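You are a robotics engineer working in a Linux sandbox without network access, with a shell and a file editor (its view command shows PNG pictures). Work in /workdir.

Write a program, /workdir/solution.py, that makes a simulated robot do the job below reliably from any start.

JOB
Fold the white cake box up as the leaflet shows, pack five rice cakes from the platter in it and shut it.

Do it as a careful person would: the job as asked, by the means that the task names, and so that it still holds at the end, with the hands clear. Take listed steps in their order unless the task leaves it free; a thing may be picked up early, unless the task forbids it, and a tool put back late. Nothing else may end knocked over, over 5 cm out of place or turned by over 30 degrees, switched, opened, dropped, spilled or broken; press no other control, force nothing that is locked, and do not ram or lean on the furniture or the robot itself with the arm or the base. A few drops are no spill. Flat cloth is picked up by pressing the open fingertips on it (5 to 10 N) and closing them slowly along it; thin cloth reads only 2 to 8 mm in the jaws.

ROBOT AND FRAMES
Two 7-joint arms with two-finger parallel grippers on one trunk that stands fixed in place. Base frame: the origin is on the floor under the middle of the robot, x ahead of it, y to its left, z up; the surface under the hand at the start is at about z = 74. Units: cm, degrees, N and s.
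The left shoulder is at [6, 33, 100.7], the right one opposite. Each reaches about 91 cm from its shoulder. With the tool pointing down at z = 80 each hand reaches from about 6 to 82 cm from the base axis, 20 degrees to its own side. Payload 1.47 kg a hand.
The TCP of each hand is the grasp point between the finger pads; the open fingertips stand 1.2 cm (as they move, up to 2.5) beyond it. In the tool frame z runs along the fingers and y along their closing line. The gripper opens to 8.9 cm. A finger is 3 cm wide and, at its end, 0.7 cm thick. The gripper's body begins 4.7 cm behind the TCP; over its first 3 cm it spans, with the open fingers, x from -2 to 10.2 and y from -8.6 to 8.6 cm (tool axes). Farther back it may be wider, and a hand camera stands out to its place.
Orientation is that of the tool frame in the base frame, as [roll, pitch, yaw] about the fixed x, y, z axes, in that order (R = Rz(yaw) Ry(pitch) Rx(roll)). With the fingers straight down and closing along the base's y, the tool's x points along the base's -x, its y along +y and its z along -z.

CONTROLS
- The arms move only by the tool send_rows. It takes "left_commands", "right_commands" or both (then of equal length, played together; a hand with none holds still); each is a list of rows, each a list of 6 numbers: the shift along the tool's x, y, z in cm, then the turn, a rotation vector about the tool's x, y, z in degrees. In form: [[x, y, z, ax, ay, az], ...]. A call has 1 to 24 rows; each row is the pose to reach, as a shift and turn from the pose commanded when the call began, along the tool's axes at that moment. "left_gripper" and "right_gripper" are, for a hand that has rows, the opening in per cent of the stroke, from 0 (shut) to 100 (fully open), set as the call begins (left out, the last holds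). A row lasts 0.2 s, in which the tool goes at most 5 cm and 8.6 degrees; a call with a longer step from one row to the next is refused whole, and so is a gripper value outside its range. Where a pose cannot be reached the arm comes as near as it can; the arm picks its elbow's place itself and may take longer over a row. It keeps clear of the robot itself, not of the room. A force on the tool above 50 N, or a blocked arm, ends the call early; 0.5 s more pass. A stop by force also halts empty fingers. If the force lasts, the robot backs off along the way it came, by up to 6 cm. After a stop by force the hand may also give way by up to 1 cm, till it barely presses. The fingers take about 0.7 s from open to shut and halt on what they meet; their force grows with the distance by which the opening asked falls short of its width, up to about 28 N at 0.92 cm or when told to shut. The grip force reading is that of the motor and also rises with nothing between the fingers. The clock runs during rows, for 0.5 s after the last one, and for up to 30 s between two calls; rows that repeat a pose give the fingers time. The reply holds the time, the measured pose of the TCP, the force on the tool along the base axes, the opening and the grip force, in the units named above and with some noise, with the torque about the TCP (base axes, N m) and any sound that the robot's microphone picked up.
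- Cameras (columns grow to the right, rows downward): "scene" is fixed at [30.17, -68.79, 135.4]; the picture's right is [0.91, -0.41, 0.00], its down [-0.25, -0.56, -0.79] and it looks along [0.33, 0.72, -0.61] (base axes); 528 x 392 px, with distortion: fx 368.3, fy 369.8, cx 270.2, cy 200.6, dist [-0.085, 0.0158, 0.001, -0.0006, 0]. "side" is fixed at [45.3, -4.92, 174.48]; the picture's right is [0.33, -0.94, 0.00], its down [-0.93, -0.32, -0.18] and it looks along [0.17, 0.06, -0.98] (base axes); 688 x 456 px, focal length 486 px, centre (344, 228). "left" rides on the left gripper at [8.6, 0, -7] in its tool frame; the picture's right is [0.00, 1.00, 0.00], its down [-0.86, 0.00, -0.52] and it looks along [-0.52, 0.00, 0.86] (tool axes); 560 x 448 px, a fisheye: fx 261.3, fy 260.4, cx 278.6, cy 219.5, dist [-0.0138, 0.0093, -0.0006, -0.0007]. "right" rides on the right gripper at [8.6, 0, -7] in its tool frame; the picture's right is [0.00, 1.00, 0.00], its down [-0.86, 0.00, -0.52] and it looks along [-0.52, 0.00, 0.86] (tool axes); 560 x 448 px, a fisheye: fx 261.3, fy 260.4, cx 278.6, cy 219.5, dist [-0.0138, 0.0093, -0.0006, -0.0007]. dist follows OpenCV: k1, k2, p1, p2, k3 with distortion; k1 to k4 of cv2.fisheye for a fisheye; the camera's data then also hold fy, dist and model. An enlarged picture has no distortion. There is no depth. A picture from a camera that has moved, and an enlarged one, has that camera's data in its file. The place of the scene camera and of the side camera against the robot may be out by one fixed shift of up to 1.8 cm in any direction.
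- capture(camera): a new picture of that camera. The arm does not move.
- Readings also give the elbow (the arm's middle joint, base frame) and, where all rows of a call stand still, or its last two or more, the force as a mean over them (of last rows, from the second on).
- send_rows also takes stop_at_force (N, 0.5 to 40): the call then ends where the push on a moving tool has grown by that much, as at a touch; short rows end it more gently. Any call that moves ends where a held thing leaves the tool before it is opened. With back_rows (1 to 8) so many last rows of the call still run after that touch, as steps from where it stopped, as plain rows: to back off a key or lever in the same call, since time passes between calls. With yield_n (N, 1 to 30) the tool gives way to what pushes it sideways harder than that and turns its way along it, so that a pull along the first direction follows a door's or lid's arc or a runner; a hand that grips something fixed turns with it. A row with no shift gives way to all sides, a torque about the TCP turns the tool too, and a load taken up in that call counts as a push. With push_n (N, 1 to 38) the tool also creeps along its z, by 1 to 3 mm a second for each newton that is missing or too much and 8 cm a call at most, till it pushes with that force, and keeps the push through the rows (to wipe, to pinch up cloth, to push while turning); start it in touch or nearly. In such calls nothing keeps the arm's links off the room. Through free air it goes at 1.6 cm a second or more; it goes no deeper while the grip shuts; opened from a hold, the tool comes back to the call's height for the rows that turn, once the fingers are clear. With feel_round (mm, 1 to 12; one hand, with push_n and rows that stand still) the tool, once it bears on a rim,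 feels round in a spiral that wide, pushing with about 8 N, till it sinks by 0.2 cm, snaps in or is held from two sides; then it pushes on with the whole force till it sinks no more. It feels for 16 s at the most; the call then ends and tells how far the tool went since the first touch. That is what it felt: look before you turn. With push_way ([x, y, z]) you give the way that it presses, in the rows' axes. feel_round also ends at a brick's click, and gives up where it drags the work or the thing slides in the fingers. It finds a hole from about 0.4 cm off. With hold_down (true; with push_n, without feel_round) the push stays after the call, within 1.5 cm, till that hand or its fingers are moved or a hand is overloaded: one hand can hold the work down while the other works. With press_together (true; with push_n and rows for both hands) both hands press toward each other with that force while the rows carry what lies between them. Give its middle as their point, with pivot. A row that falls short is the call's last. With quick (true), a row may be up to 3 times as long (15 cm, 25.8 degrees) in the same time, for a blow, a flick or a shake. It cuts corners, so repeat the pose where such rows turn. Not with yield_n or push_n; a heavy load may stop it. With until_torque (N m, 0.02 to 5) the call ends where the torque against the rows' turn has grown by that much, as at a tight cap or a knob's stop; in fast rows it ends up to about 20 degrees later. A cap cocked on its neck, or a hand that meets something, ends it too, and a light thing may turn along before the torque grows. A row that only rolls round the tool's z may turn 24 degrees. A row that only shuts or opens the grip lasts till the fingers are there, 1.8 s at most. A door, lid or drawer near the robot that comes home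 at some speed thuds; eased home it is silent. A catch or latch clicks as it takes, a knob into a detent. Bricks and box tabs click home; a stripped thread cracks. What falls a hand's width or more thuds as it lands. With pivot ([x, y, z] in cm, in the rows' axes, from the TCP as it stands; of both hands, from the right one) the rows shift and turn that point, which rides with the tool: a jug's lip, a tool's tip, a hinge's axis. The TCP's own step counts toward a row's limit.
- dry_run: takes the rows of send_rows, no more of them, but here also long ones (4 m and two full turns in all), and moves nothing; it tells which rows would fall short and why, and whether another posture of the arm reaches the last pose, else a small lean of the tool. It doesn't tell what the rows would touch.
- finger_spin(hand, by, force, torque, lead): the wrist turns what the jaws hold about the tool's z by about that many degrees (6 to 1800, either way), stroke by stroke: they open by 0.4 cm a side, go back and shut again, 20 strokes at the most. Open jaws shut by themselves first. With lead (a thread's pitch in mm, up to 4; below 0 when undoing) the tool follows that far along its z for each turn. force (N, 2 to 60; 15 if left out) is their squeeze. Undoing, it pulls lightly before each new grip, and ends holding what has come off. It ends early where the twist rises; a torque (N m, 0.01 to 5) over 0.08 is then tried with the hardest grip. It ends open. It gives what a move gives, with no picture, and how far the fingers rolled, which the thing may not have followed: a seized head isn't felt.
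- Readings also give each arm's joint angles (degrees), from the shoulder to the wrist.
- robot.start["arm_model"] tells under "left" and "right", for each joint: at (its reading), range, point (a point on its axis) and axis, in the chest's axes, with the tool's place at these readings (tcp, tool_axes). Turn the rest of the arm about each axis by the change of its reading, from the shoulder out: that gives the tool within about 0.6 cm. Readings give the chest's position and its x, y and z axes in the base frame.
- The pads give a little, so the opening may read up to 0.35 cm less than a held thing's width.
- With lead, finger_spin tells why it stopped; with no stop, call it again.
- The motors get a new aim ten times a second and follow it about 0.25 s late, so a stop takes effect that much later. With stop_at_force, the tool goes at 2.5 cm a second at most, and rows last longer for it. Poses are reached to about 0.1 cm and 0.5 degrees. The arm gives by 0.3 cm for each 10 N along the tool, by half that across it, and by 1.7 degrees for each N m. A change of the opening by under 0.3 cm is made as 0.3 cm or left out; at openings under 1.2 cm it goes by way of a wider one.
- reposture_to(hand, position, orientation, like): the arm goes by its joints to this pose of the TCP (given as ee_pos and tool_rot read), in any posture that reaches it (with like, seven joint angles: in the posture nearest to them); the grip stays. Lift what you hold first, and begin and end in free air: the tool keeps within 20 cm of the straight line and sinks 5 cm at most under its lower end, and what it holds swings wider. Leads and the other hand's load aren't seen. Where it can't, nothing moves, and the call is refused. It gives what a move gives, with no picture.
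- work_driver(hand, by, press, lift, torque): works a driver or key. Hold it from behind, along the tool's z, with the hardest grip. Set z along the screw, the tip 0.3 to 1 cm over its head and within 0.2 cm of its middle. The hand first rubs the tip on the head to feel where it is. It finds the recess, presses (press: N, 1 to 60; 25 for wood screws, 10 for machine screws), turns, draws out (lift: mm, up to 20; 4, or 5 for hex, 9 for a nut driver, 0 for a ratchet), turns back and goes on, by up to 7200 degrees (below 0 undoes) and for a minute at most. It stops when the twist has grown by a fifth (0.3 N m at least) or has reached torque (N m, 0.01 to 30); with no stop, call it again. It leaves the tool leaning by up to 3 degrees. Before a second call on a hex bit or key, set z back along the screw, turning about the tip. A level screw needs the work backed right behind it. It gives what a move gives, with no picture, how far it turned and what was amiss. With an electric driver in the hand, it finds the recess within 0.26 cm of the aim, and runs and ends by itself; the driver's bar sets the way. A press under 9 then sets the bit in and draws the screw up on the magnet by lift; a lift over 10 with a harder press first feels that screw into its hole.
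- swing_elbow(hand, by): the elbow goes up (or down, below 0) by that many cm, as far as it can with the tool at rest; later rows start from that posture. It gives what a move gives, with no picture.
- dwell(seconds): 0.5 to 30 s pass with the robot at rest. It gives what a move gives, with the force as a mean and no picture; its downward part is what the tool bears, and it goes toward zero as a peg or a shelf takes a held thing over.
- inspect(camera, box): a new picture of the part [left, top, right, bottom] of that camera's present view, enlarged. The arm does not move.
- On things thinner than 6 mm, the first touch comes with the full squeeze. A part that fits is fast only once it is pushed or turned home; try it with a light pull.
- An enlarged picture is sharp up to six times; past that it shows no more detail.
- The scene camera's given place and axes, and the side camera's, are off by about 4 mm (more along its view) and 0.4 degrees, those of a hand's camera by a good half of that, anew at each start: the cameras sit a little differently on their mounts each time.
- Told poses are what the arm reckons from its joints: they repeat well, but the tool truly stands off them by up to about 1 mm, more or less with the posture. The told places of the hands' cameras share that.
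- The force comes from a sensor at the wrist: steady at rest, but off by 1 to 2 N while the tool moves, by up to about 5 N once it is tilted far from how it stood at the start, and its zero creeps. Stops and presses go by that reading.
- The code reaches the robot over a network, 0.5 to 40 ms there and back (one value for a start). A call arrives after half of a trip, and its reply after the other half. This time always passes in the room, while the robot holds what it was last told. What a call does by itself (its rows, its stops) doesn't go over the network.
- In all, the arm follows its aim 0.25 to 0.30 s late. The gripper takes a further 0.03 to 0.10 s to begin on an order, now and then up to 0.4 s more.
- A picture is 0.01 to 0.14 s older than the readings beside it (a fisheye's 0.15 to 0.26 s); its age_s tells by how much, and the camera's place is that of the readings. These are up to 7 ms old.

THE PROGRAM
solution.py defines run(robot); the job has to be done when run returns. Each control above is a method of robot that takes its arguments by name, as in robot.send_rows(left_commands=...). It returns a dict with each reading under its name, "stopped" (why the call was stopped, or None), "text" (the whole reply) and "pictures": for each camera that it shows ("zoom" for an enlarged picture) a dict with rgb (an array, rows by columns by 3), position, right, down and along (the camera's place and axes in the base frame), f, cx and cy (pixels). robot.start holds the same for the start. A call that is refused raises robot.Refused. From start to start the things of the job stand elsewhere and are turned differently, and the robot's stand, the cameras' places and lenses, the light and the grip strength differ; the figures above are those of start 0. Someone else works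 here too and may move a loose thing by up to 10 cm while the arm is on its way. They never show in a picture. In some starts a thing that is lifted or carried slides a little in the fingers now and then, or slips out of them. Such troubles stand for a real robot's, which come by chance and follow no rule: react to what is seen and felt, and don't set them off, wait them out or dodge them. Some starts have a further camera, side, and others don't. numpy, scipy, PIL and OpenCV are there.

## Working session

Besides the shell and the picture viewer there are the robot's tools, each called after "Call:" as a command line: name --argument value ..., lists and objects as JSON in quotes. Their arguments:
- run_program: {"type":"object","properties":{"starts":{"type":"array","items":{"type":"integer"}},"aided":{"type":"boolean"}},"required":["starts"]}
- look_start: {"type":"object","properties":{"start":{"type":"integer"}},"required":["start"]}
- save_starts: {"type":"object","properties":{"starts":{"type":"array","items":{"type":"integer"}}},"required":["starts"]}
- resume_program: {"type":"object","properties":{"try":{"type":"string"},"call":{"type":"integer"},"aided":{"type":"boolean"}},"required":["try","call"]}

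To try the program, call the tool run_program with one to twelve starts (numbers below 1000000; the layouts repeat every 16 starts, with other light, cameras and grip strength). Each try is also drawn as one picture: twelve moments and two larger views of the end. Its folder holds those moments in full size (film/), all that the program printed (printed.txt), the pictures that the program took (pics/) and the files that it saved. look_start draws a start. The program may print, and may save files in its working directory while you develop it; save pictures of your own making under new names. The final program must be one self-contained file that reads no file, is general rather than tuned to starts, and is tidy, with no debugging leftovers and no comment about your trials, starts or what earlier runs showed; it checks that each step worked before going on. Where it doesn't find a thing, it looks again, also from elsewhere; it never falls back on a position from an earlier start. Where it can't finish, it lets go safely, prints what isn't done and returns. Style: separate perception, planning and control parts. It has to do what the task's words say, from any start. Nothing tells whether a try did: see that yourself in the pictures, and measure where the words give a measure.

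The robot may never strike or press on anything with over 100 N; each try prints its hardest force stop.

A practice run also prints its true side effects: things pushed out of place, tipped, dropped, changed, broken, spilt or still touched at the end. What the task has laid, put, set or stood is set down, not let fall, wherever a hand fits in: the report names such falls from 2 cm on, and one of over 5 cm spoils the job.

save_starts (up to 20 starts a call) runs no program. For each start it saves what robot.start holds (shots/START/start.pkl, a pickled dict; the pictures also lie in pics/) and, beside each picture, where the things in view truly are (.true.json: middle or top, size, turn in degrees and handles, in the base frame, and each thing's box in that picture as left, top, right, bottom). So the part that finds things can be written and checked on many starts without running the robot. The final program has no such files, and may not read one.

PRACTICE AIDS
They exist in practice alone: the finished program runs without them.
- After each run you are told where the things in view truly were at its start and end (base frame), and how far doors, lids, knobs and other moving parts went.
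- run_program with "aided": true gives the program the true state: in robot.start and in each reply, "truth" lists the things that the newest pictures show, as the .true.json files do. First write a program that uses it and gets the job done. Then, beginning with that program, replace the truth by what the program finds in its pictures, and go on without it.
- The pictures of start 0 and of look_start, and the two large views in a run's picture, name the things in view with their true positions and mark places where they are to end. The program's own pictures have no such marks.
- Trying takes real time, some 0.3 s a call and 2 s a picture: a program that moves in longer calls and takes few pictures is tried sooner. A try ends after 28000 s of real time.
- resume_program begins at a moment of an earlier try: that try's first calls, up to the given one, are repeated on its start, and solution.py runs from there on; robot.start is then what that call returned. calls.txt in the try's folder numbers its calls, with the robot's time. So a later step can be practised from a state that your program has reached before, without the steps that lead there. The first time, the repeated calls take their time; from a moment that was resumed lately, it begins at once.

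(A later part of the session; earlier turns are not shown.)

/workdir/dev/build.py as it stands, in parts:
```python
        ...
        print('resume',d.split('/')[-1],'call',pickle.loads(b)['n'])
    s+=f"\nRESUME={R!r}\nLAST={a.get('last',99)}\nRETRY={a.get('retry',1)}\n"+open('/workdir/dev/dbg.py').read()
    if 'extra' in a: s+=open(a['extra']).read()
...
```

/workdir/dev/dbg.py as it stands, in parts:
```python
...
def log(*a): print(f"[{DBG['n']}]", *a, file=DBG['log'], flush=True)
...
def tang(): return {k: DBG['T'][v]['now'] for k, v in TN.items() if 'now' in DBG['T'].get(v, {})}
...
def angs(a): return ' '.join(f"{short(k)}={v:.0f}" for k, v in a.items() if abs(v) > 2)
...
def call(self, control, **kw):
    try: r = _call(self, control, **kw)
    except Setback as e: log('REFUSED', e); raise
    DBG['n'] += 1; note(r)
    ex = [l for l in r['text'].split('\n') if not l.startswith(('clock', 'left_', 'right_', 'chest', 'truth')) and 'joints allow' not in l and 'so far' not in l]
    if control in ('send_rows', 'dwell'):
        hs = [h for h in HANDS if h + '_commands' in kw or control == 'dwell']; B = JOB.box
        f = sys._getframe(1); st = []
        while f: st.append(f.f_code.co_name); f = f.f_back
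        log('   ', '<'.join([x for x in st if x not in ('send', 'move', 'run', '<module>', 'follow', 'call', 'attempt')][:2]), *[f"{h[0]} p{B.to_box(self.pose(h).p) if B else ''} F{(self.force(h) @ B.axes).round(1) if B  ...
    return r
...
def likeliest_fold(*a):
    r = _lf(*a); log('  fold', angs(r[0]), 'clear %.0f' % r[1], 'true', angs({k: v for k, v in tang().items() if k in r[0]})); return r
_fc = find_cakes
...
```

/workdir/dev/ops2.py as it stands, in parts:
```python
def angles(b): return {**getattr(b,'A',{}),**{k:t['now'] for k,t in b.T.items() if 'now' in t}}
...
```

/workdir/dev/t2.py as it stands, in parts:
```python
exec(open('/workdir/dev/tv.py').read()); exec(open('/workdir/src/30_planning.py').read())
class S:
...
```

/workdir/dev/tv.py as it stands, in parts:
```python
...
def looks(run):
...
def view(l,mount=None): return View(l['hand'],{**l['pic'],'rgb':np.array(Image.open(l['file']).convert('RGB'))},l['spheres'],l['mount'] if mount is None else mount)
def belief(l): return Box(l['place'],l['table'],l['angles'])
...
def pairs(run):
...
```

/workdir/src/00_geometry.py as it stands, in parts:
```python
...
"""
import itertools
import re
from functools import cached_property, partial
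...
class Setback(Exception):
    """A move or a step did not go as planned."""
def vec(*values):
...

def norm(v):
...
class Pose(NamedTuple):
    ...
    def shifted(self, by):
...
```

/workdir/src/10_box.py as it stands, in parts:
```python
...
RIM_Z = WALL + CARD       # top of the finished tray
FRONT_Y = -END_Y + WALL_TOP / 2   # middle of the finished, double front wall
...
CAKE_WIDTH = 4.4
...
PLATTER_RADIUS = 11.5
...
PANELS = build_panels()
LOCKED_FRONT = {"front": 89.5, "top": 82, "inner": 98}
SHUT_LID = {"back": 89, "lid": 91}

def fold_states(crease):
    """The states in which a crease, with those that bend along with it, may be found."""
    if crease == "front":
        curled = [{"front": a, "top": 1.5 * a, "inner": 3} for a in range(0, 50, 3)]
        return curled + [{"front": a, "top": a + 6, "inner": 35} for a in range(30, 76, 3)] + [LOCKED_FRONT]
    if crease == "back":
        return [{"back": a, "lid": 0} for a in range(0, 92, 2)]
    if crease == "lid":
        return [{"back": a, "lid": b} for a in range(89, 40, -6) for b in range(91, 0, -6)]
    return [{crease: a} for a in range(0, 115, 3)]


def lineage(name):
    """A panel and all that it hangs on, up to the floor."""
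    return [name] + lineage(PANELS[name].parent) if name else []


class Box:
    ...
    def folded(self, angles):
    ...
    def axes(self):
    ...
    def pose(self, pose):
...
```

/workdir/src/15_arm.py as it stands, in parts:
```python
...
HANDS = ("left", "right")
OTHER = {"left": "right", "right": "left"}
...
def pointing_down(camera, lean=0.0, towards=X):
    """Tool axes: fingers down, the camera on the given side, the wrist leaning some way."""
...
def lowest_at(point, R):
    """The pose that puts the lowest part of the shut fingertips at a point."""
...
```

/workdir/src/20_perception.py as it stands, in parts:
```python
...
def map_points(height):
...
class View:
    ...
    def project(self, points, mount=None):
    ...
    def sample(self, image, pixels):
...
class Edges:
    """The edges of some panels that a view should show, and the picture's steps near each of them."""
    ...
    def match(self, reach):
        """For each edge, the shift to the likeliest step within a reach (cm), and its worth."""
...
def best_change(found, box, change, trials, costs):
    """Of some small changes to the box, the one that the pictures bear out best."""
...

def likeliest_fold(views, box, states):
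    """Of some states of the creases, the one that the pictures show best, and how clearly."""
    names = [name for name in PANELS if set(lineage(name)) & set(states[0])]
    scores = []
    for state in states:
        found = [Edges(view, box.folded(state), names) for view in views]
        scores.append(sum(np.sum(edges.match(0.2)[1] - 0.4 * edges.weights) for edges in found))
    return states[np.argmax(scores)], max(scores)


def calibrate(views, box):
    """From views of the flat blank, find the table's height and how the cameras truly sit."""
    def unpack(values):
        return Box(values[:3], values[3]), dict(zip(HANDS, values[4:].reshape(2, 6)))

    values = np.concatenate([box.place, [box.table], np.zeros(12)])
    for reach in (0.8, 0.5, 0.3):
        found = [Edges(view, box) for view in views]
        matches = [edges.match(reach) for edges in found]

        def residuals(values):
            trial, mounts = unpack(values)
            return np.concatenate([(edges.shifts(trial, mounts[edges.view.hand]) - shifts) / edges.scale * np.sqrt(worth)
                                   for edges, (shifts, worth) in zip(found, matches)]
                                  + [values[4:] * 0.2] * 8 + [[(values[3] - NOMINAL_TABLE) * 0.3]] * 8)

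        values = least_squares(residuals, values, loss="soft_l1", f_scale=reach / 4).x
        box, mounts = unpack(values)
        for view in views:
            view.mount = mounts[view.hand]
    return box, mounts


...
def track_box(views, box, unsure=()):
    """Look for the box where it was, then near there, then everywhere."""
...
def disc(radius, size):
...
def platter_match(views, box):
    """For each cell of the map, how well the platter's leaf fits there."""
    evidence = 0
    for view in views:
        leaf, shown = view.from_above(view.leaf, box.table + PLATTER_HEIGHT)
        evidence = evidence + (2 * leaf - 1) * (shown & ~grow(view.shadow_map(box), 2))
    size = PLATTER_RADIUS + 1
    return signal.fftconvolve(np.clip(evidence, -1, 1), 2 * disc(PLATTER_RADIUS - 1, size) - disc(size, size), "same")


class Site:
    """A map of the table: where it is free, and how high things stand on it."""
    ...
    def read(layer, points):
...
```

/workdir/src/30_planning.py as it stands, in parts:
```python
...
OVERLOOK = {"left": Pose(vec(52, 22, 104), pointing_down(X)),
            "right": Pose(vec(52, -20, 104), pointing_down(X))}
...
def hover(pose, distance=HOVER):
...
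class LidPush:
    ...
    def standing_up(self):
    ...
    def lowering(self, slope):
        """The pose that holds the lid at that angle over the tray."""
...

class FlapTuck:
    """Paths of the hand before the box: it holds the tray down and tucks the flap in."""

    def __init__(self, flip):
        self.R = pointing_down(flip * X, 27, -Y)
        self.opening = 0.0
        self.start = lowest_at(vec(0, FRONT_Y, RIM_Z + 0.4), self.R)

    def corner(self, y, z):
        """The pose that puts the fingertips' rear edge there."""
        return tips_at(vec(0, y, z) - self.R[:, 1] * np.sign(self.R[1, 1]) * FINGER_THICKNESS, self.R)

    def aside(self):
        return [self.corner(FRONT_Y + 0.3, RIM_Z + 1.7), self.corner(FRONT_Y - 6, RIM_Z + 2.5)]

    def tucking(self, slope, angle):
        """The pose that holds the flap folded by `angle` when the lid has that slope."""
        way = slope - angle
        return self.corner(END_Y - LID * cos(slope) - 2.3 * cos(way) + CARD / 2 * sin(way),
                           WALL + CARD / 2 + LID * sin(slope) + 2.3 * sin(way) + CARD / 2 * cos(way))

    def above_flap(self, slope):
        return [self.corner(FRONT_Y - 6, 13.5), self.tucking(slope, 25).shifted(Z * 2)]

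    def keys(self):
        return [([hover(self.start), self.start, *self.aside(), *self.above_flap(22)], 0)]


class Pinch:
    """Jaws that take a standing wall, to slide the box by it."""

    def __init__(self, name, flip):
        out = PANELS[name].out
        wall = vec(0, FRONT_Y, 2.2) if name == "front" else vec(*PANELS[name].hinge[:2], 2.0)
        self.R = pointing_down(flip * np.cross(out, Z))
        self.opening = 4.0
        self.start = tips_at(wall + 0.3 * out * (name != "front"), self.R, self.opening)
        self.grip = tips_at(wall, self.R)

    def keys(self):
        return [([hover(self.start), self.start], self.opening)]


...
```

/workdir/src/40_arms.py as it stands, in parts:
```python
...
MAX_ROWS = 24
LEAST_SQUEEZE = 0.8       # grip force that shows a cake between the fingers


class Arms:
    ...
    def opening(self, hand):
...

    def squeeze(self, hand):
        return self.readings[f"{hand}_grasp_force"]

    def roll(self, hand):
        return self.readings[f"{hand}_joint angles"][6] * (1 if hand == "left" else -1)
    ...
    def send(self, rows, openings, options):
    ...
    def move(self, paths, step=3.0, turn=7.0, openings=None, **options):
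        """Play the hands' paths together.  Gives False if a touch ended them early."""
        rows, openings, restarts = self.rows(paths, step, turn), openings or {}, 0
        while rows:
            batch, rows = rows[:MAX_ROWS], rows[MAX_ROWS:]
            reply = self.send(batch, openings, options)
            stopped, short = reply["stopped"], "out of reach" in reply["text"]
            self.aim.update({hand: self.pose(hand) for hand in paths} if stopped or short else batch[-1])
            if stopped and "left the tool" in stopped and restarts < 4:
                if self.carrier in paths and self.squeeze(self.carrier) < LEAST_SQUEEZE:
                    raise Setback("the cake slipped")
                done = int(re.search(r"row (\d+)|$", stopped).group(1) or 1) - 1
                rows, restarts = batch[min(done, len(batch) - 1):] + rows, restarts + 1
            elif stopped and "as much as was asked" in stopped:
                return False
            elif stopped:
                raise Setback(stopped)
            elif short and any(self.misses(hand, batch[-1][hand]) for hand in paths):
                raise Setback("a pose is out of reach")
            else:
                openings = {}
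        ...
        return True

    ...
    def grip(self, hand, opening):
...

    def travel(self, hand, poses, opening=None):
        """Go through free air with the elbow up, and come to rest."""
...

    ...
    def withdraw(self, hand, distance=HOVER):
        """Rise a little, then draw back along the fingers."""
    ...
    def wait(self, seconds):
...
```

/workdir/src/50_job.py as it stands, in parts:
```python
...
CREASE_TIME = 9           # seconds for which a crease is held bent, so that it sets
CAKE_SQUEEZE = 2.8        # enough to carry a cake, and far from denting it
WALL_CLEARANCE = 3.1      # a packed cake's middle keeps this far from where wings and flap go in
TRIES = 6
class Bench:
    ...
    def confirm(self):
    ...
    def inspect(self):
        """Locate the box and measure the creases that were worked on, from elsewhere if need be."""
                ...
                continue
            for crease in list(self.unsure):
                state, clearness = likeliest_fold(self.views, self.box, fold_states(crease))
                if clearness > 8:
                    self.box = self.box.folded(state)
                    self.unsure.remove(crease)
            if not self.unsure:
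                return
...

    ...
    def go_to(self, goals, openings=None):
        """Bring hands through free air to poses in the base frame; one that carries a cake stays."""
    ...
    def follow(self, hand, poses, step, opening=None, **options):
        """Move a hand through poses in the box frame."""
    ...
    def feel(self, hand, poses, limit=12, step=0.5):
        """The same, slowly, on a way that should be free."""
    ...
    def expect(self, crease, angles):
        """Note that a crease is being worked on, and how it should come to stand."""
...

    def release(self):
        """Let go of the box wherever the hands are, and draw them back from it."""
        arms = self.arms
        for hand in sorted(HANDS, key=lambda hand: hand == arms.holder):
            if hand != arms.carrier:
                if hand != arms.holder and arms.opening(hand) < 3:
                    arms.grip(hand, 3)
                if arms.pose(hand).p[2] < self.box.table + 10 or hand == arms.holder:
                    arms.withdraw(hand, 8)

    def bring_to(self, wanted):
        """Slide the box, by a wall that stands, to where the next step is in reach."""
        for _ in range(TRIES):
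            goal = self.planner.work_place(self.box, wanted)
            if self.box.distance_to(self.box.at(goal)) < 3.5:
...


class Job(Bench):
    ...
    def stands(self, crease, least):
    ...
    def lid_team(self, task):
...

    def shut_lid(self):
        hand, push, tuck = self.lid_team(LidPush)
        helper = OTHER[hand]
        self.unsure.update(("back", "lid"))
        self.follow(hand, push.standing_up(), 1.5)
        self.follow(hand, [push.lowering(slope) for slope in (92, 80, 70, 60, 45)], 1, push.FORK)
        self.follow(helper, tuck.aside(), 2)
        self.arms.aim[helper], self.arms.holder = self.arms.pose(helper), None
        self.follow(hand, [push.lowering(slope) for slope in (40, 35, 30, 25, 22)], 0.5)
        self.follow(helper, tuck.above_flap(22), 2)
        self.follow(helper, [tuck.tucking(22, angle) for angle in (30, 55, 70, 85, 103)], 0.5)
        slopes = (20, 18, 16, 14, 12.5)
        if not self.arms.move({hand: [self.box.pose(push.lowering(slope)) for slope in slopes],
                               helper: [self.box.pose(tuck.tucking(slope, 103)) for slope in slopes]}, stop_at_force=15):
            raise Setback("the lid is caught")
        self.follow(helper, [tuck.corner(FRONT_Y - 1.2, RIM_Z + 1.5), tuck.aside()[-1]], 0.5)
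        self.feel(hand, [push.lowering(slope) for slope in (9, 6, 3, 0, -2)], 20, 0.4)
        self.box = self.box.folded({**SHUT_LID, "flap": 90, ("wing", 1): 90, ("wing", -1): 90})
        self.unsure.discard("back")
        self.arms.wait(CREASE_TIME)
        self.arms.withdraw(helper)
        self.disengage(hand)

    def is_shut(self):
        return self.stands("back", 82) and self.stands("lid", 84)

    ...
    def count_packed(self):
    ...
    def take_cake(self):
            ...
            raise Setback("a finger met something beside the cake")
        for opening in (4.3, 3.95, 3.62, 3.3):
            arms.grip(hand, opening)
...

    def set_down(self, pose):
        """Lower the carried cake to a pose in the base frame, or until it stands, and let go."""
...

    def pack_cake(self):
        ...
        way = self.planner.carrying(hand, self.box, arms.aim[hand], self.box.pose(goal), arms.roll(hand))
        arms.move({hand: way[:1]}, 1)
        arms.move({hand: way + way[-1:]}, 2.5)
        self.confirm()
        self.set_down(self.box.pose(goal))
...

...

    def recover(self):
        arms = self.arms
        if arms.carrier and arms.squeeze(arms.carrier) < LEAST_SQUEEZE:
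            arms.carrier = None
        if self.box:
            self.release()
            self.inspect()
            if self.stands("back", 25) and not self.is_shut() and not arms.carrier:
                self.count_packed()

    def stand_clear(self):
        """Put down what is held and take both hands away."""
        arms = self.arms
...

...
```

```bash
cd /workdir; d=$(ls -d runs/055_start7*); grep -E "grip<take_cake|pack_cake<|set_down<pack" $d/log.txt | sed -E 's/p\[[^]]*\] //; s/stopped in row/stop/; s/; the comm.*//' | cut -c1-120; grep -n -i "left the tool" $d/log.txt | wc -l
```

```text
[419]     grip<take_cake l F[-0.2  0.   0. ] w4.32/0.2  
[420]     grip<take_cake l F[-0.   0.1 -0.2] w4.0/0.7  !! stop 3 (left hand): the held thing left the tool
[421]     grip<take_cake l F[-0.3 -0.2 -0.3] w4.0/1.7  
[422]     grip<take_cake l F[-0.3 -0.3  0.8] w3.76/6.4  !! stop 3 (left hand): the held thing left the tool
[423]     grip<take_cake l F[-0.1 -0.1  0.9] w3.76/6.1  !! stop 1 (left hand): the held thing left the tool
[424]     grip<take_cake l F[-0.2 -0.3  0.2] w3.72/4.8  !! stop 1 (left hand): the held thing left the tool
[425]     grip<take_cake l F[-0.  -0.2  0.3] w3.64/2.6  
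[426]     grip<take_cake l F[-0.4 -0.1  0.1] w3.45/5.4  !! stop 3 (left hand): the held thing left the tool
[427]     grip<take_cake l F[-0.5 -0.2  0.1] w3.35/2.9  
[428]     pack_cake<_run_code l F[-0.2 -0.5 -0.5] w3.35/2.8  
[429]     pack_cake<_run_code l F[-0.4 -0.1 -0.4] w3.35/3.1  
[432]     set_down<pack_cake l F[-0.3 -0.1  0.1] w3.35/2.5  !! stop 16 (left hand): the force on the tool changed by as 
[444]     grip<take_cake l F[-0.1 -0.   0.4] w4.28/0.1  
[445]     grip<take_cake l F[ 0.1 -0.1  0.1] w4.2/0.3  !! stop 3 (left hand): the held thing left the tool
[446]     grip<take_cake l F[ 0.7 -0.1  2.5] w4.0/2.6  
[447]     grip<take_cake l F[-0.5 -0.2  0.3] w3.87/0.9  !! stop 3 (left hand): the held thing left the tool
[448]     grip<take_cake l F[-0.1 -0.5  0.1] w3.76/3.3  
[449]     pack_cake<_run_code l F[-0.  -0.3 -0.4] w3.72/1.7  
[450]     pack_cake<_run_code l F[ 0.2 -0.3 -0.2] w3.72/2.1  
[453]     set_down<pack_cake l F[ 0.1 -0.3  0.1] w3.72/2.1  
[465]     grip<take_cake l F[-0.1 -0.1 -0.2] w4.28/0.3  
[466]     grip<take_cake l F[ 0.1 -0.3  0.3] w4.04/0.9  !! stop 3 (left hand): the held thing left the tool
[467]     grip<take_cake l F[-0.1 -0.3  0. ] w4.04/1.8  
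[468]     grip<take_cake l F[-0.1 -0.6  0.3] w3.68/4.0  !! stop 3 (left hand): the held thing left the tool
[469]     grip<take_cake l F[-0.1 -0.7  0.7] w3.64/2.6  
[470]     grip<take_cake l F[-0.4 -0.2  0.2] w3.52/5.1  !! stop 3 (left hand): the held thing left the tool
[471]     grip<take_cake l F[ 0.  -0.4 -0.1] w3.41/2.7  
[472]     pack_cake<_run_code l F[ 0.2 -0.4 -0.1] w3.41/2.1  
[473]     pack_cake<_run_code l F[0. 0. 0.] w3.41/1.6  
[476]     set_down<pack_cake l F[-0.9  0.5  2.2] w3.41/2.4  !! stop 16 (left hand): the held thing left the tool
[477]     set_down<pack_cake l F[-0.1 -0.2  2.5] w3.41/3.2  
[489]     grip<take_cake l F[-0.1  0.1  0.5] w4.28/0.6  
[490]     grip<take_cake l F[-0.2 -0.1  0.3] w4.2/0.1  !! stop 3 (left hand): the held thing left the tool
[491]     grip<take_cake l F[0.1 0.  0.9] w3.96/2.5  
[492]     grip<take_cake l F[-0.6 -0.2  0.1] w3.68/5.5  !! stop 3 (left hand): the held thing left the tool
[493]     grip<take_cake l F[ 0.1 -0.4  0.4] w3.8/4.6  !! stop 1 (left hand): the held thing left the tool
[494]     grip<take_cake l F[-0.  -0.3  0.4] w3.68/2.3  
[495]     grip<take_cake l F[-0.1 -0.2  0. ] w3.41/7.0  !! stop 3 (left hand): the held thing left the tool
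[496]     grip<take_cake l F[ 0.2 -0.1  0.5] w3.6/7.6  !! stop 1 (left hand): the held thing left the tool
[497]     grip<take_cake l F[0.  0.  0.6] w3.35/3.2  
[498]     pack_cake<_run_code l F[-0.2 -0.2 -0.3] w3.35/3.8  
[499]     pack_cake<_run_code l F[-0.3  0.   0. ] w3.35/3.3  
[502]     set_down<pack_cake l F[-0.3 -0.4  0.6] w3.35/3.1  !! stop 16 (left hand): the force on the tool changed by as 
[514]     grip<take_cake l F[-0.4 -0.2  0.2] w4.32/0.6  
[515]     grip<take_cake l F[-0.1 -0.   0.1] w4.2/0.1  !! stop 3 (left hand): the held thing left the tool
[516]     grip<take_cake l F[-0.2 -0.4  0.2] w4.2/0.4  
[517]     grip<take_cake l F[-0.3  0.   0.3] w3.87/1.9  !! stop 3 (left hand): the held thing left the tool
[518]     grip<take_cake l F[-0.3 -0.1  0.5] w3.68/2.4  
[519]     grip<take_cake l F[0.3 0.1 2.8] w3.48/4.6  
[520]     pack_cake<_run_code l F[-0.1 -0.3 -0.1] w3.48/4.6  
[521]     pack_cake<_run_code l F[-0.2 -0.2 -0.4] w3.48/5.0  
[524]     set_down<pack_cake l F[-0.   0.1  0.1] w3.48/4.7  !! stop 16 (left hand): the force on the tool changed by as 
19
```

```bash
cd /workdir; cp -r src /tmp/src_055; python3 - <<'E'
import re
def sub(f,a,b,n=1):
    s=open(f).read(); assert s.count(a)>=1,(f,a); assert n!=1 or s.count(a)==1,(f,a,s.count(a)); open(f,'w').write(s.replace(a,b))
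P='src/20_perception.py'
sub(P,'''    size = PLATTER_RADIUS + 1
    return signal.fftconvolve(np.clip(evidence, -1, 1), 2 * disc(PLATTER_RADIUS - 1, size) - disc(size, size), "same")''',
'''    return signal.fftconvolve(np.clip(evidence, -1, 1), disc(PLATTER_RADIUS - 1, PLATTER_RADIUS), "same")''')
s=open(P).read()
a=s.index('def likeliest_fold'); b=s.index('def calibrate')
s=s[:a]+'''def likeliest_fold(views, box, states):
    """The state of some creases, at or near one of the given ones, that the pictures show best, and how clearly."""
    creases = list(states[0])
    names = [name for name in PANELS if set(lineage(name)) & set(creases)]
    turns = np.array(list(itertools.product(np.arange(-6, 6.1, 1.5), repeat=len(creases))))
    results = []
    for state in states:
        def change(turn):
            return box.folded({crease: state[crease] + angle for crease, angle in zip(creases, turn)})

        anchor = box.folded(state)
        near = best_change([Edges(view, anchor, names) for view in views], anchor, change, turns, 0.2 * norm(turns))
        found = [Edges(view, near, names) for view in views]
        results.append((near, sum(np.sum(edges.match(0.2)[1] - 0.4 * edges.weights) for edges in found)))
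    return max(results, key=lambda result: result[1])


'''+s[b:]
s+='''

def cake_in_hand(view, pose):
    """Whether a hand's own view shows a cake between its fingers."""
    top = np.array(list(itertools.product(np.arange(-1.5, 1.6, 0.25), (-0.8, -0.4, 0, 0.4, 0.8), [1.2])))
    return view.sample(view.purple, view.project(pose.p + top @ pose.R.T)).mean() > 0.5
'''
open(P,'w').write(s)
B='src/10_box.py'
s=open(B).read()
a=s.index('def fold_states'); b=s.index('def lineage')
s=s[:a]+'''def fold_states(crease, box):
    """The states near which a crease, with those that bend along with it, may be found."""
    if crease == "front":
        curled = [{"front": a, "top": 1.5 * a, "inner": 3} for a in range(3, 50, 6)]
        return curled + [{"front": a, "top": a + 6, "inner": 35} for a in range(30, 76, 9)] + [LOCKED_FRONT]
    if crease == "back" and box.angles["lid"]:
        return [{"back": a, "lid": b} for a in range(89, 20, -10) for b in range(91, 0, -11) if b < 1.4 * a]
    return [{crease: a} for a in range(4, 120, 8)]


'''+s[b:]
open(B,'w').write(s)
E
cat > dev/t5.py <<'E'
exec(open('/workdir/dev/tv.py').read())
import re
run=sys.argv[1]
L=looks(run)
site=pickle.loads(pickle.loads(__import__('zlib').decompress(open(glob.glob(f'/workdir/runs/{run}*')[0]+'/states.z','rb').read()))[1])['site']
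S=Site.__new__(Site); S.__dict__.update(site)
for a,b in pairs(run):
    vs=[view(a),view(b)]; B=belief(a)
    m=platter_match(vs,B); pts=map_points(74); best=pts.reshape(-1,3)[np.argmax(m)]
    old=S.read(m,S.platter[None])[0]
    if m.max()>old+60: print(a['n'],'platter',m.max().round(),old.round(),best,S.platter,a['platter'] and a['platter']['centre'])
    if a['unsure']:
        f=track_box(vs,B,a['unsure'])
        for c in a['unsure']:
            if c=='lid': continue
            t=time.time(); r,cl=likeliest_fold(vs,f.box,fold_states(c,f.box)); ks=list(fold_states(c,f.box)[0])
            print(a['n'],c,'good',f.good,[round(r.angles[k]) for k in ks],'true',[a['tang'].get(k) for k in ks],'clear %.0f t %.1f'%(cl,time.time()-t))
E
python3 dev/t5.py 055_start7 & python3 dev/t5.py 055_start0 > /tmp/o2; wait; cat /tmp/o2
```

```text
37 ('side', 1) good True [82] true [83.0] clear 30 t 0.4
75 ('side', -1) good True [15] true [16.9] clear 78 t 0.4
95 ('side', -1) good True [84] true [83.0] clear 56 t 0.4
114 ('ear', 1, -1) good True [6] true [5.4] clear -3 t 0.3
118 ('ear', 1, -1) good True [6] true [5.4] clear 12 t 0.3
136 ('ear', 1, -1) good True [86] true [86.8] clear 11 t 0.3
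156 ('ear', -1, -1) good True [88] true [86.9] clear 8 t 0.2
161 ('ear', -1, -1) good True [87] true [86.9] clear 19 t 0.2
179 ('ear', 1, 1) good True [90] true [88.3] clear 11 t 0.3
197 ('ear', -1, 1) good True [89] true [87.5] clear 12 t 0.2
247 front good True [91, 85, 94] true [89.5, 80.6, 98.4] clear 61 t 0.5
251 platter 0.0 -95.0 [63.  27.5 74. ] [54.   22.   74.27] [54.0, 22.3, 74.5]
254 platter 61.0 -30.0 [49.5 23.  74. ] [54.   22.   74.27] [54.0, 22.3, 74.5]
257 platter 60.0 -29.0 [49.5 23.  74. ] [54.   22.   74.27] [54.0, 22.3, 74.5]
265 platter 22.0 -57.0 [48.5 22.5 74. ] [54.   22.   74.27] [54.0, 22.3, 74.5]
292 ('wing', 1) good True [88] true [88.6] clear 22 t 0.3
314 ('wing', -1) good True [20] true [19.5] clear 34 t 0.3
333 ('wing', -1) good True [92] true [90.7] clear 24 t 0.3
363 flap good True [64] true [63.6] clear 40 t 0.3
390 back good True [16] true [-0.0] clear 148 t 0.7
409 back good True [36] true [-0.0] clear 92 t 0.6
34 ('side', -1) good True [82] true [83.0] clear 70 t 0.4
72 ('side', 1) good True [82] true [83.1] clear 50 t 0.4
90 ('ear', 1, -1) good True [86] true [87.9] clear 15 t 0.3
110 ('ear', -1, -1) good True [86] true [86.8] clear 8 t 0.3
130 ('ear', 1, 1) good True [90] true [88.9] clear 15 t 0.3
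150 ('ear', -1, 1) good True [89] true [87.2] clear 13 t 0.2
196 front good True [91, 82, 95] true [89.5, 80.9, 98.2] clear 48 t 0.7
204 platter 0.0 -201.0 [17. 32. 74.] [66.   21.5  74.02] [66.2, 21.4, 74.5]
```

```bash
cd /workdir; cat > dev/ed.py <<'E'
def sub(f,a,b):
    f={'G':'00_geometry','B':'10_box','M':'15_arm','P':'20_perception','L':'30_planning','A':'40_arms','J':'50_job'}.get(f,f); f=f'/workdir/src/{f}.py' if '/' not in f else f
    s=open(f).read(); assert s.count(a)==1,(f,a,s.count(a)); open(f,'w').write(s.replace(a,b))
def span(f,a,b,new):
    f={'G':'00_geometry','B':'10_box','M':'15_arm','P':'20_perception','L':'30_planning','A':'40_arms','J':'50_job'}.get(f,f); f=f'/workdir/src/{f}.py' if '/' not in f else f
    s=open(f).read(); assert s.count(a)==1,(f,a,s.count(a)); i=s.index(a); j=s.index(b,i+len(a)) if b else len(s); open(f,'w').write(s[:i]+new+s[j:])
E
python3 - <<'E'
exec(open('/workdir/dev/ed.py').read())
sub('A','''LEAST_SQUEEZE = 0.8       # grip force that shows a cake between the fingers
''','')
sub('A','''                if self.carrier in paths and self.squeeze(self.carrier) < LEAST_SQUEEZE:
                    raise Setback("the cake slipped")
''','')
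sub('A','''    def squeeze(self, hand):
        return self.readings[f"{hand}_grasp_force"]

''','')
sub('A','''    def travel(self''','''    def grip_softly(self, hand, width, squash):
        """Close on a soft thing of some width in short steps, until it is squashed by about that much."""
        for _ in range(8):
            if self.opening(hand) > width - squash + 0.16:
                self.send([{hand: self.aim[hand]}], {hand: min(self.opening(hand) - 0.32, width + 0.1)}, {})
                self.aim[hand] = self.pose(hand)

    def travel(self''')
sub('J','''CAKE_SQUEEZE = 2.8        # enough to carry a cake, and far from denting it
''','''CAKE_SQUASH = 0.53        # enough to carry a cake, and far from denting it
''')
span('J','''        for opening in (4.3, 3.95, 3.62, 3.3):''','''    def set_down''','''        arms.grip_softly(hand, CAKE_WIDTH, CAKE_SQUASH)
        arms.carrier = hand

    def check_carried(self):
        arms = self.arms
        if arms.carrier and not cake_in_hand(self.view(arms.carrier), arms.pose(arms.carrier)):
            arms.carrier = None
            raise Setback("the cake isn't between the fingers")

''')
sub('J','''        arms.move({hand: way[:1]}, 1)
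        arms.move({hand: way + way[-1:]}, 2.5)
''','''        arms.move({hand: way[:1] * 2}, 1)
        self.check_carried()
        arms.move({hand: way + way[-1:]}, 2.5)
        self.check_carried()
''')
span('J','''    def recover(self):''','''    def stand_clear''','''    def recover(self):
        """Let go of the box and see anew how everything stands."""
        if self.box:
            self.release()
            if self.box.angles["back"]:
                self.unsure.add("back")
            self.go_to(OVERLOOK)
            self.inspect()
            if self.stands("back", 25) and not self.is_shut() and not self.arms.carrier:
                self.count_packed()

''')
span('J','''    def release(self):''','''    def bring_to''','''    def release(self):
        """Let go of the box wherever the hands are, and draw them back from it, the holding one last."""
        arms = self.arms
        low = [hand for hand in sorted(HANDS, key=lambda hand: hand == arms.holder)
               if hand != arms.carrier and arms.pose(hand).p[2] < self.box.table + 10]
        for hand in low:
            if hand != arms.holder and arms.opening(hand) < 3:
                arms.grip(hand, 3)
        for hand in low * 2:
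            if arms.pose(hand).p[2] < self.box.table + 10:
                with contextlib.suppress(Setback):
                    arms.withdraw(hand, 8)

''')
sub('G','import itertools\n','import contextlib\nimport itertools\n')
span('J','''            for crease in list(self.unsure):''','''            if not self.unsure''','''            for crease in list(self.unsure):
                box, clearness = likeliest_fold(self.views, self.box, fold_states(crease, self.box))
                if clearness > 8:
                    self.box = box
                    self.unsure.remove(crease)
''')
span('J','''    def shut_lid(self):''','''    def is_shut''','''    def shut_lid(self):
        hand, push, tuck = self.lid_team(LidPush)
        arms, helper = self.arms, OTHER[hand]
        self.expect("back", {"back": 89, "lid": 91 - tuck.SLOPE})
        self.follow(hand, push.standing_up(), 1.5)
        self.follow(hand, [push.lowering(slope) for slope in (92, 80, 70, 60, 45)], 1, push.FORK)
        self.feel(hand, [push.lowering(slope) for slope in (40, 35, 30, tuck.SLOPE)])
        arms.withdraw(helper)
        self.follow(helper, tuck.above_flap()[:1] * 2, 2)
        self.confirm()
        self.follow(helper, tuck.above_flap(), 2)
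        self.follow(helper, [tuck.tucking(tuck.SLOPE, angle) for angle in (30, 55, 70, 85, 103)], 0.5)
        slopes = np.linspace(tuck.SLOPE, 12.5, 8)
        if not arms.move({hand: [self.box.pose(push.lowering(slope)) for slope in slopes],
                          helper: [self.box.pose(tuck.tucking(slope, 103)) for slope in slopes]}, stop_at_force=15):
            raise Setback("the lid is caught")
        self.follow(helper, tuck.leaving(), 0.5)
        self.expect("back", {**SHUT_LID, "flap": 90, ("wing", 1): 90, ("wing", -1): 90})
        self.feel(hand, [push.lowering(slope) for slope in (9, 6, 3, 0, -2)], 20, 0.4)
        arms.wait(CREASE_TIME)
        arms.withdraw(helper)
        arms.withdraw(hand, 18)
        self.inspect()

''')
span('L','''class FlapTuck:''','''    def corner(self''','''class FlapTuck:
    """Paths of the hand before the box: it holds the tray down and tucks the flap in."""

    SLOPE = 27            # of the lid, when the hand leaves the tray for the flap

    def __init__(self, flip):
        self.R = pointing_down(flip * X, 27, -Y)
        self.opening = 0.0
        self.start = lowest_at(vec(0, FRONT_Y, RIM_Z + 0.4), pointing_down(flip * X, 55, -Y))

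''')
span('L','''    def aside(self):''','''    def tucking''','''    def leaving(self):
        return [self.corner(FRONT_Y - 1.2, RIM_Z + 1.5), self.corner(FRONT_Y - 6, RIM_Z + 2.5)]

''')
span('L','''    def above_flap(self, slope):''','''class Pinch''','''    def above_flap(self):
        return [self.corner(FRONT_Y - 7, 14.5), self.tucking(self.SLOPE, 25).shifted(Z * 2)]

    def keys(self):
        return [([hover(self.start), self.start, *self.above_flap(), *self.leaving()], 0)]


''')
sub('/workdir/dev/dbg.py','/{self.squeeze(h)}',"/{self.readings[h + '_grasp_force']}")
sub('/workdir/dev/dbg.py',"""log('  fold', angs(r[0]), 'clear %.0f' % r[1], 'true', angs({k: v for k, v in tang().items() if k in r[0]})); return r""","""log('  fold', angs({k: r[0].angles[k] for k in a[2][0]}), 'clear %.0f' % r[1], 'true', angs({k: v for k, v in tang().items() if k in a[2][0]})); return r
_ch = cake_in_hand
def cake_in_hand(*a):
    r = _ch(*a); log('  in hand', r); return r""")
E
cat > /tmp/t.py <<'E'
exec(open('/workdir/dev/tv.py').read())
for l in looks('055_start7'):
    if 410<l['n']<530 and l['hand']=='left':
        v=view(l); R=np.column_stack([-0.86*v.axes[1]-0.52*v.axes[2],v.axes[0],-0.52*v.axes[1]+0.86*v.axes[2]]); p=v.centre-R@vec(8.6,0,-7)
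        top = np.array(list(itertools.product(np.arange(-1.5, 1.6, 0.25), (-0.8, -0.4, 0, 0.4, 0.8), [1.2])))
        print(l['n'],'%.2f'%v.sample(v.purple,v.project(p+top@R.T)).mean(),end=' | ')
E
python3 /tmp/t.py; python3 dev/build.py resume=055_start7:13
```

```text
414 0.00 | 416 0.00 | 430 0.73 | 436 0.00 | 439 0.00 | 441 0.00 | 451 0.73 | 457 0.00 | 460 0.00 | 462 0.00 | 474 0.64 | 481 0.00 | 484 0.00 | 486 0.00 | 500 0.62 | 506 0.00 | 509 0.00 | 511 0.00 | 522 0.70 | 528 0.00 | resume 055_start7 call 410
```

```bash
cd /workdir; sed -i 's/top @ pose.R.T)).mean() > 0.5/top @ pose.R.T)).mean() > 0.35/' src/20_perception.py; python3 dev/build.py resume=055_start7:13
```

```text
resume 055_start7 call 410
```

Call:
resume_program --try "055_start7" --call 410 --aided true

```text
start 7: the program ran to its end; ended at 1180 s after 216 calls; force stops 1, the hardest at 57 N; side effects: none; picture: runs/056_start7/film.png
truly, at the start (base frame, cm): white cake box middle [56.7, -8.0, 74.1], turned -169.0 degrees; rice cake middle [51.6, 15.8, 76.1], turned -143.0 degrees; white cake box inside top [56.7, -8.1, 74.3], turned -169.0 degrees; rice cake middle [47.1, 22.6, 76.1], turned 150.0 degrees; rice cake middle [52.2, 28.9, 76.1], turned 83.0 degrees; rice cake middle [59.8, 26.1, 76.1], turned 16.0 degrees; rice cake middle [59.4, 18.0, 76.1], turned -76.0 degrees; platter middle [54.0, 22.3, 74.5], turned -164.0 degrees; white cake box right side middle [45.8, -10.0, 74.1], turned to -0.0 degrees (shut 90.0, open 0.0); white cake box right front ear middle [43.8, 0.6, 74.1], turned to -0.0 degrees (shut 90.0, open 0.0); white cake box inner wall middle [53.7, 7.8, 74.1], turned to -0.0 degrees (shut 90.0, open 0.0); white cake box right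 back ear middle [47.8, -20.3, 74.1], turned to 0.0 degrees (shut 90.0, open 0.0); white cake box wall top middle [54.2, 5.1, 74.1], turned to -0.0 degrees (shut 90.0, open 0.0); white cake box front wall middle [54.7, 2.4, 74.1], turned to -0.0 degrees (shut 90.0, open 0.0); white cake box back wall middle [58.6, -18.4, 74.1], turned to -0.0 degrees (shut 90.0, open 0.0); white cake box right lid wing middle [50.7, -30.4, 74.1], turned to 0.0 degrees (shut 90.0, open 0.0)
truly, at the end (base frame, cm): white cake box middle [49.3, -3.4, 74.1], turned 165.0 degrees; rice cake middle [52.3, -8.6, 75.4], turned 150.0 degrees; white cake box inside top [49.3, -3.6, 74.3], turned 165.0 degrees; rice cake middle [44.4, -6.4, 75.4], turned -143.0 degrees; rice cake middle [54.1, -2.2, 75.4], turned 68.0 degrees; rice cake middle [46.0, 0.2, 75.4], turned -78.0 degrees; rice cake middle [49.1, -4.3, 75.4], turned 1.0 degrees; white cake box lid middle [49.0, -4.4, 80.8], turned to 79.6 degrees (shut 90.0, open 0.0); white cake box left back ear middle [53.0, -12.6, 76.6], turned to 89.3 degrees (shut 90.0, open 0.0); white cake box left lid wing middle [57.2, -5.9, 79.1], turned to 89.1 degrees (shut 90.0, open 0.0); white cake box back wall middle [47.1, -11.4, 76.6], turned to 86.0 degrees (shut 90.0, open 0.0); platter middle [54.0, 22.3, 74.5], turned -164.0 degrees; white cake box lid flap middle [51.1, 3.2, 80.9], turned to 88.7 degrees (shut 90.0, open 0.0); white cake box wall top middle [51.4, 4.2, 79.0], turned to 89.5 degrees (shut 90.0, open 0.0); white cake box left side middle [57.7, -5.7, 76.6], turned to 89.4 degrees (shut 90.0, open 0.0); white cake box right front ear middle [45.8, 5.7, 76.6], turned to 89.6 degrees (shut 90.0, open 0.0)
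truly, parts that move: white cake box right side turns from 90 (shut) to 0 (open) degrees: -0 at the start, -0 to 140.4 on the way, 89.8 at the end; white cake box right front ear turns from 90 (shut) to 0 (open) degrees: -0 at the start, -12.3 to 147.3 on the way, 89.6 at the end; white cake box inner wall turns from 90 (shut) to 0 (open) degrees: -0 at the start, -0 to 109.7 on the way, 89.6 at the end; white cake box right back ear turns from 90 (shut) to 0 (open) degrees: 0 at the start, -12.3 to 148.5 on the way, 89.3 at the end; white cake box wall top turns from 90 (shut) to 0 (open) degrees: -0 at the start, -0.1 to 97.5 on the way, 89.5 at the end; white cake box front wall turns from 90 (shut) to 0 (open) degrees: -0 at the start, -0 to 91.2 on the way, 89.4 at the end; white cake box back wall turns from 90 (shut) to 0 (open) degrees: -0 at the start, -0.1 to 90.5 on the way, 86 at the end; white cake box right lid wing turns from 90 (shut) to 0 (open) degrees: 0 at the start, 0 to 149.1 on the way, 87.7 at the end
shut the lid: the box isn't seen
shut the lid: stopped in row 14 (right hand): the force on the tool passed its limit at 57 N (the readings are from after the stop); the commanded pose is now the measured one
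calls 626 real 248 s clicks 2 front=89 top=90 inner=90 back=86 lid=80 flap=89 s+=90 w+=88 e++=89 e+-=90 s-=89 w-=89 e-+=89 e--=90
```

```bash
cd /workdir; cat > dev/lg.sh <<'E'
#!/bin/bash
# lg.sh RUN from to
d=$(ls -d /workdir/runs/$1* | head -1); awk -F'[][]' -v a=$2 -v b=$3 '$2>=a && $2<=b' $d/log.txt | sed -E 's/stopped in row/stop/; s/; the comm.*//; s/<_run_code//; s/ +/ /g; s/\[ /[/g' | grep -v "${4:-XXXX}" | cut -c1-${W:-170}
E
chmod +x dev/lg.sh; grep -E "grip_softly|in hand" runs/056_start7/log.txt | sed -E 's/p\[[^]]*\] //; s/stopped in row/stop/; s/; the comm.*//; s/F\[[^]]*\] //; s/ +/ /g; s/grip_softly<take_cake//; s/\(left hand\): the held thing left the tool//' | tr '\n' ' '; echo; n=$(grep "=== step 18" runs/056_start7/log.txt | cut -d']' -f1 | tr -d '['); dev/lg.sh 056 $n 630 "travel\|route"
```

```text
[419]  l w4.52/0.1  [420]  l w4.08/1.5  [421]  l w3.76/3.8  [423] in hand True [425] in hand True [440]  l w4.49/0.2  [441]  l w4.24/0.1 !! stop 1  [442]  l w3.87/2.7  [444] in hand True [446] in hand True [461]  l w4.49/0.1  [462]  l w4.2/0.1 !! stop 1  [463]  l w3.96/1.0 !! stop 1  [465] in hand True [467] in hand True [482]  l w4.45/0.1  [483]  l w4.08/2.0  [484]  l w3.87/3.2 !! stop 1  [486] in hand True [488] in hand True [503]  l w4.49/0.1  [504]  l w3.68/12.2  [507] in hand True [509] in hand True 
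[517] look moved 0.23 0.68/76 [48.06 -3.99 164.02] err [0.1 -0.3 0. ] true [48.0, -3.7, 74.1] 164.0 tilt 0
[517] cakes left [50.9 -8.9] [44.7 -0.3] [43.2 -6.7] [47.8 -4.7] [52.8 -2.6] err 0.1 0.1 0.2 0.2 0.1
[517] === done 17 err [0.1 -0.3 0. ] true [48.0, -3.7, 74.1] 164.0 tilt 0 belief front=90 top=82 inner=98 back=36 flap=63 s+=91 w+=87 e++=87 e+-=87 s-=91 w-=93 e-+=89 e--
[517] === step 18 shut the lid
[521] look moved 0.63 0.74/53 [48.17 -3.4 164.2 ] err [0.2 0.3 0.2] true [48.0, -3.7, 74.1] 164.0 tilt 0
[522] descend<engage l p[-0.03 -15.17 11.39] F[-0. -0.3 -1. ] w0.0/19.9 
[523] feel<descend l p[0.05 -9.38 7.43] F[-0.1 -0.5 -0.8] w0.0/19.9 
[524] press<engage l p[-0.1 -9.35 6.5 ] F[3.9 -1.7 14.5] w0.0/19.8 
[526] look moved 0.14 0.65/36 [48.13 -3.51 164.05] err [0. 0.2 0. ] true [48.1, -3.7, 74.1] 164.0 tilt 0
[527] descend<engage r p[-0.02 39.5 9.12] F[0.1 0.1 0.3] w0.0/22.5 
[528] feel<descend r p[0.05 34.13 4.58] F[0.1 0. 0.5] w0.0/22.7 
[529] shut_lid r p[0.04 14.16 18.55] F[0.2 0.5 0.3] w0.0/22.7 lid=6 
[530] shut_lid r p[0.03 10.56 16.6 ] F[-0. 0.5 0.6] w0.0/22.3 
[531] shut_lid r p[0.03 7.05 8.23] F[-0.1 1.2 2. ] w8.09/0.9 back=90 lid=42 e++=90 e-+=90 
[532] feel<shut_lid r p[0.06 5.94 7.71] F[-0.2 1.3 1.3] w8.03/0.2 lid=60 
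[533] withdraw<shut_lid l p[0.04 -14.06 10.38] F[-0.2 -0.4 -0.6] w0.0/20.1 
[534] shut_lid l p[-0.05 -16.5 16.35] F[-0.3 -0.3 -0.4] w0.0/20.4 
[536] look moved 0.19 0.72/19 [48.2 -3.63 163.85] err [0.1 0.1 -0.1] true [48.1, -3.7, 74.1] 164.0 tilt 0
[537] shut_lid l p[-0.02 -9.4 15.97] F[-0.3 -0.1 -0.2] w0.0/20.5 
[538] shut_lid l p[-0.04 -7.93 11.59] F[-1.5 -2.5 0.5] w0.0/20.2 lid=61 flap=94 
[539] shut_lid l p[-0.1 -8.7 7.87] F[-0.2 -3.2 1. ] w0.0/20.3 r p[-0.01 5.23 6.98] F[-0.3 2.3 0.7] w8.09/1.6 lid=75 
[540] shut_lid l p[-0.01 -15.46 9.49] F[-0. -0.2 -0.2] w0.0/20.2 lid=74 flap=64 
[541] feel<shut_lid r p[-0.09 4.54 6.36] F[-0.7 0.1 4.2] w8.03/1.5 lid=86 flap=37 
[542] wait<shut_lid l p[-0. -15.43 9.46] F[-0.1 -0.2 -0.4] w0.0/19.8 r p[-0.09 4.53 6.36] F[-0.5 0.1 4.2] w8.03/1.1 
[543] withdraw<shut_lid l p[-0.01 -18. 15.85] F[0. -0.4 -0.1] w0.0/20.4 
[544] withdraw<shut_lid r p[0.01 6.34 24.06] F[-0.2 -0.2 0.6] w7.96/0.1 lid=52 flap=52 
[546] look moved 0.12 0.64/26 [48.31 -3.6 163.86] err [0. -0.2 -0.1] true [48.3, -3.4, 74.1] 164.0 tilt 0
[546] fold back=69 lid=30 clear 39 true back=90 lid=52
[550] look moved 0.56 0.56/41 0.57/40 0.57/40 [48.44 -3.1 164.17] err [0.1 0.3 0.2] true [48.3, -3.4, 74.1] 164.0 tilt 0
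[551] descend<engage l p[-0.05 -15.19 11.34] F[-0.1 -0.3 -0.5] w0.0/20.3 
[552] feel<descend l p[-0.03 -9.43 7.39] F[-0.1 -0.2 -0.5] w0.0/20.2 e++=88 
[553] press<engage l p[-0.14 -9.47 6.43] F[3.8 -2. 14.4] w0.0/19.6 e-+=88 
[555] SETBACK the box isn't seen ['0.50/36', '0.49/36', '0.49/36']
[556] grip<release r p[0.21 39.94 8.97] F[0. -0.1 0.4] w3.0/0.0 
[557] withdraw<release r p[0.18 44.95 14.65] F[0.1 -0.2 0.5] w3.0/0.2 
[558] withdraw<release l p[0.01 -14.8 9.51] F[-0. -0.2 -0.7] w0.0/20.1 
[559] withdraw<release l p[0.01 -20.12 14.67] F[-0.1 -0.4 -0.3] w0.0/20.0 
[564] look moved 1.40 0.70/47 0.70/47 [48.1 -4.42 163.9 ] err [0.1 -0.1 -0.1] true [48.0, -4.3, 74.1] 164.0 tilt 0
[564] fold back=52 lid=48 clear 61 true back=50 lid=51
[568] look moved 0.21 0.65/27 [48.16 -4.6 164.01] err [0.2 -0.3 0. ] true [48.0, -4.3, 74.1] 164.0 tilt 0
[568] cakes left [44.9 -0.7] [47.9 -5.2] [52.9 -3.1] err 0.2 0.2 0.1
[572] look moved 0.64 0.70/46 [48.21 -3.98 164.11] err [0.2 0.3 0.1] true [48.0, -4.3, 74.1] 164.0 tilt 0
[573] descend<engage l p[0.1 -15.07 11.4 ] F[-0. -0.2 -0.4] w0.0/20.4 
[574] feel<descend l p[0.06 -9.35 7.36] F[-0.2 -0.8 -0.9] w0.0/20.7 
[575] press<engage l p[0.03 -9.37 6.51] F[4.4 -1.7 14.7] w0.0/19.6 
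[577] look moved 0.09 0.64/40 [48.17 -4.04 164.21] err [0.1 0.3 0.2] true [48.1, -4.3, 74.1] 164.0 tilt 0
[578] descend<engage r p[-0.07 39.51 9.06] F[0.2 0.1 0.6] w0.0/23.4 
[579] feel<descend r p[0.04 34.13 4.58] F[0. -0.1 0.4] w0.0/22.1 
[580] shut_lid r p[0. 14.08 18.49] F[0.1 0.1 0.5] w0.0/22.6 
[581] shut_lid r p[-0.02 10.53 16.48] F[-0. 0.4 0.4] w0.0/22.3 
[582] shut_lid r p[-0.56 7.64 9.84] F[0.2 0.5 2.5] w7.72/0.1 back=69 lid=58 !! stop 14 (right hand): the force on the tool passed its limit at 57 N (the readings are from
[582] SETBACK stop 14 (right hand): the force on the tool passed its limit at 57 N (the readings are from after the stop)
[583] withdraw<release r p[-0.47 12.81 15.15] F[0. 0. 0.6] w8.03/0.1 lid=52 
[584] withdraw<release l p[-0.23 -15.21 11.66] F[0.2 -0.3 -0.8] w0.0/20.0 
[589] look moved 0.63 0.74/22 [48.7 -3.92 163.8 ] err [-0. -0.1 -0.2] true [48.7, -3.8, 74.1] 164.0 tilt 0
[589] fold back=53 lid=50 clear 41 true back=52 lid=52
[593] look moved 0.31 0.74/51 [48.76 -4.15 164.14] err [0.1 -0.4 0.1] true [48.7, -3.8, 74.1] 164.0 tilt 0
[593] cakes left [45.5 -0.2] [53.6 -2.6] err 0.2 0.1
[598] look moved 0.64 0.70/45 [48.82 -3.53 164.25] err [0.1 0.3 0.2] true [48.7, -3.8, 74.1] 164.0 tilt 0
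[599] descend<engage l p[0.06 -15.15 11.42] F[-0.3 -0.3 -0.4] w0.0/20.3 
[600] feel<descend l p[0.01 -9.45 7.44] F[-0.5 -0.8 -0.6] w0.0/20.0 
[601] press<engage l p[-0.03 -9.36 6.49] F[5.8 -1.8 15.5] w0.0/20.1 
[603] look moved 0.08 0.66/43 [48.79 -3.57 164.4 ] err [0.1 0.2 0.4] true [48.7, -3.8, 74.1] 164.0 tilt 0
[604] descend<engage r p[0.03 39.44 9.03] F[0. 0. 0.4] w0.0/22.2 
[605] feel<descend r p[0.07 34.08 4.56] F[-0.2 -0.1 0.4] w0.0/23.0 
[606] shut_lid r p[0.14 14.02 18.49] F[-0.1 0.1 0.3] w0.0/22.8 
[607] shut_lid r p[0.16 10.47 16.49] F[-0.2 0. 0.5] w0.0/22.7 
[608] shut_lid r p[0.25 7.03 8.17] F[-1. -0.2 1.8] w8.2/0.1 back=82 lid=60 e++=91 
[609] feel<shut_lid r p[0.16 5.85 7.62] F[0.2 1.1 3. ] w7.96/0.7 back=86 lid=67 e++=89 
[610] withdraw<shut_lid l p[-0.03 -13.98 10.39] F[-0.2 -0.5 -0.6] w0.0/19.9 e-+=89 
[611] shut_lid l p[-0.06 -16.53 16.4 ] F[-0.2 -0.1 -0.1] w0.0/20.1 
[613] look moved 0.38 0.74/15 [49.12 -3.5 164.61] err [0. -0. -0.4] true [49.1, -3.5, 74.1] 165.0 tilt 0
[614] shut_lid l p[-0.07 -9.49 16.02] F[-0.4 -0.2 0. ] w0.0/20.3 
[615] shut_lid l p[-0.03 -7.86 11.54] F[0.2 -2.3 0.4] w0.0/19.6 flap=87 
[616] shut_lid l p[-0.08 -8.77 8.06] F[-0.2 -3.2 3.3] w0.0/19.9 r p[0.11 5.14 6.99] F[1. 1.7 4.1] w7.96/1.6 lid=80 flap=89 
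[617] shut_lid l p[0.03 -15.45 9.52] F[-0. -0.3 -0.6] w0.0/20.1 
[618] feel<shut_lid r p[0.03 4.46 6.64] F[2.1 2.5 12.9] w8.28/6.7 
[619] wait<shut_lid l p[0.03 -15.43 9.51] F[0.1 -0.3 -0.5] w0.0/20.1 r p[-0.03 4.5 6.57] F[1.3 2.7 12.2] w8.28/6.7 
[620] withdraw<shut_lid l p[-0.01 -18.02 15.9 ] F[-0.4 -0.1 0.2] w0.0/20.2 
[621] withdraw<shut_lid r p[0.22 5.01 11.69] F[-0.3 -0.1 0.4] w7.84/0.1 !! stop 3 (right hand): the held thing left the tool
[622] withdraw<shut_lid r p[-0.02 6.36 23.92] F[-0.2 -0.1 0.5] w7.84/0.0 
[624] look moved 0.37 0.62/26 [49.37 -3.24 164.65] err [0.1 0.2 -0.4] true [49.3, -3.4, 74.1] 165.0 tilt 0
[624] fold back=82 lid=84 clear 113 true back=86 lid=80
[624] === done 18 err [0.1 0.2 -0.4] true [49.3, -3.4, 74.1] 165.0 tilt 0 belief front=90 top=82 inner=98 back=82 lid=84 flap=90 s+=94 w+=90 e++=84 e+-=89 s-=91 w-=90 e-+
```

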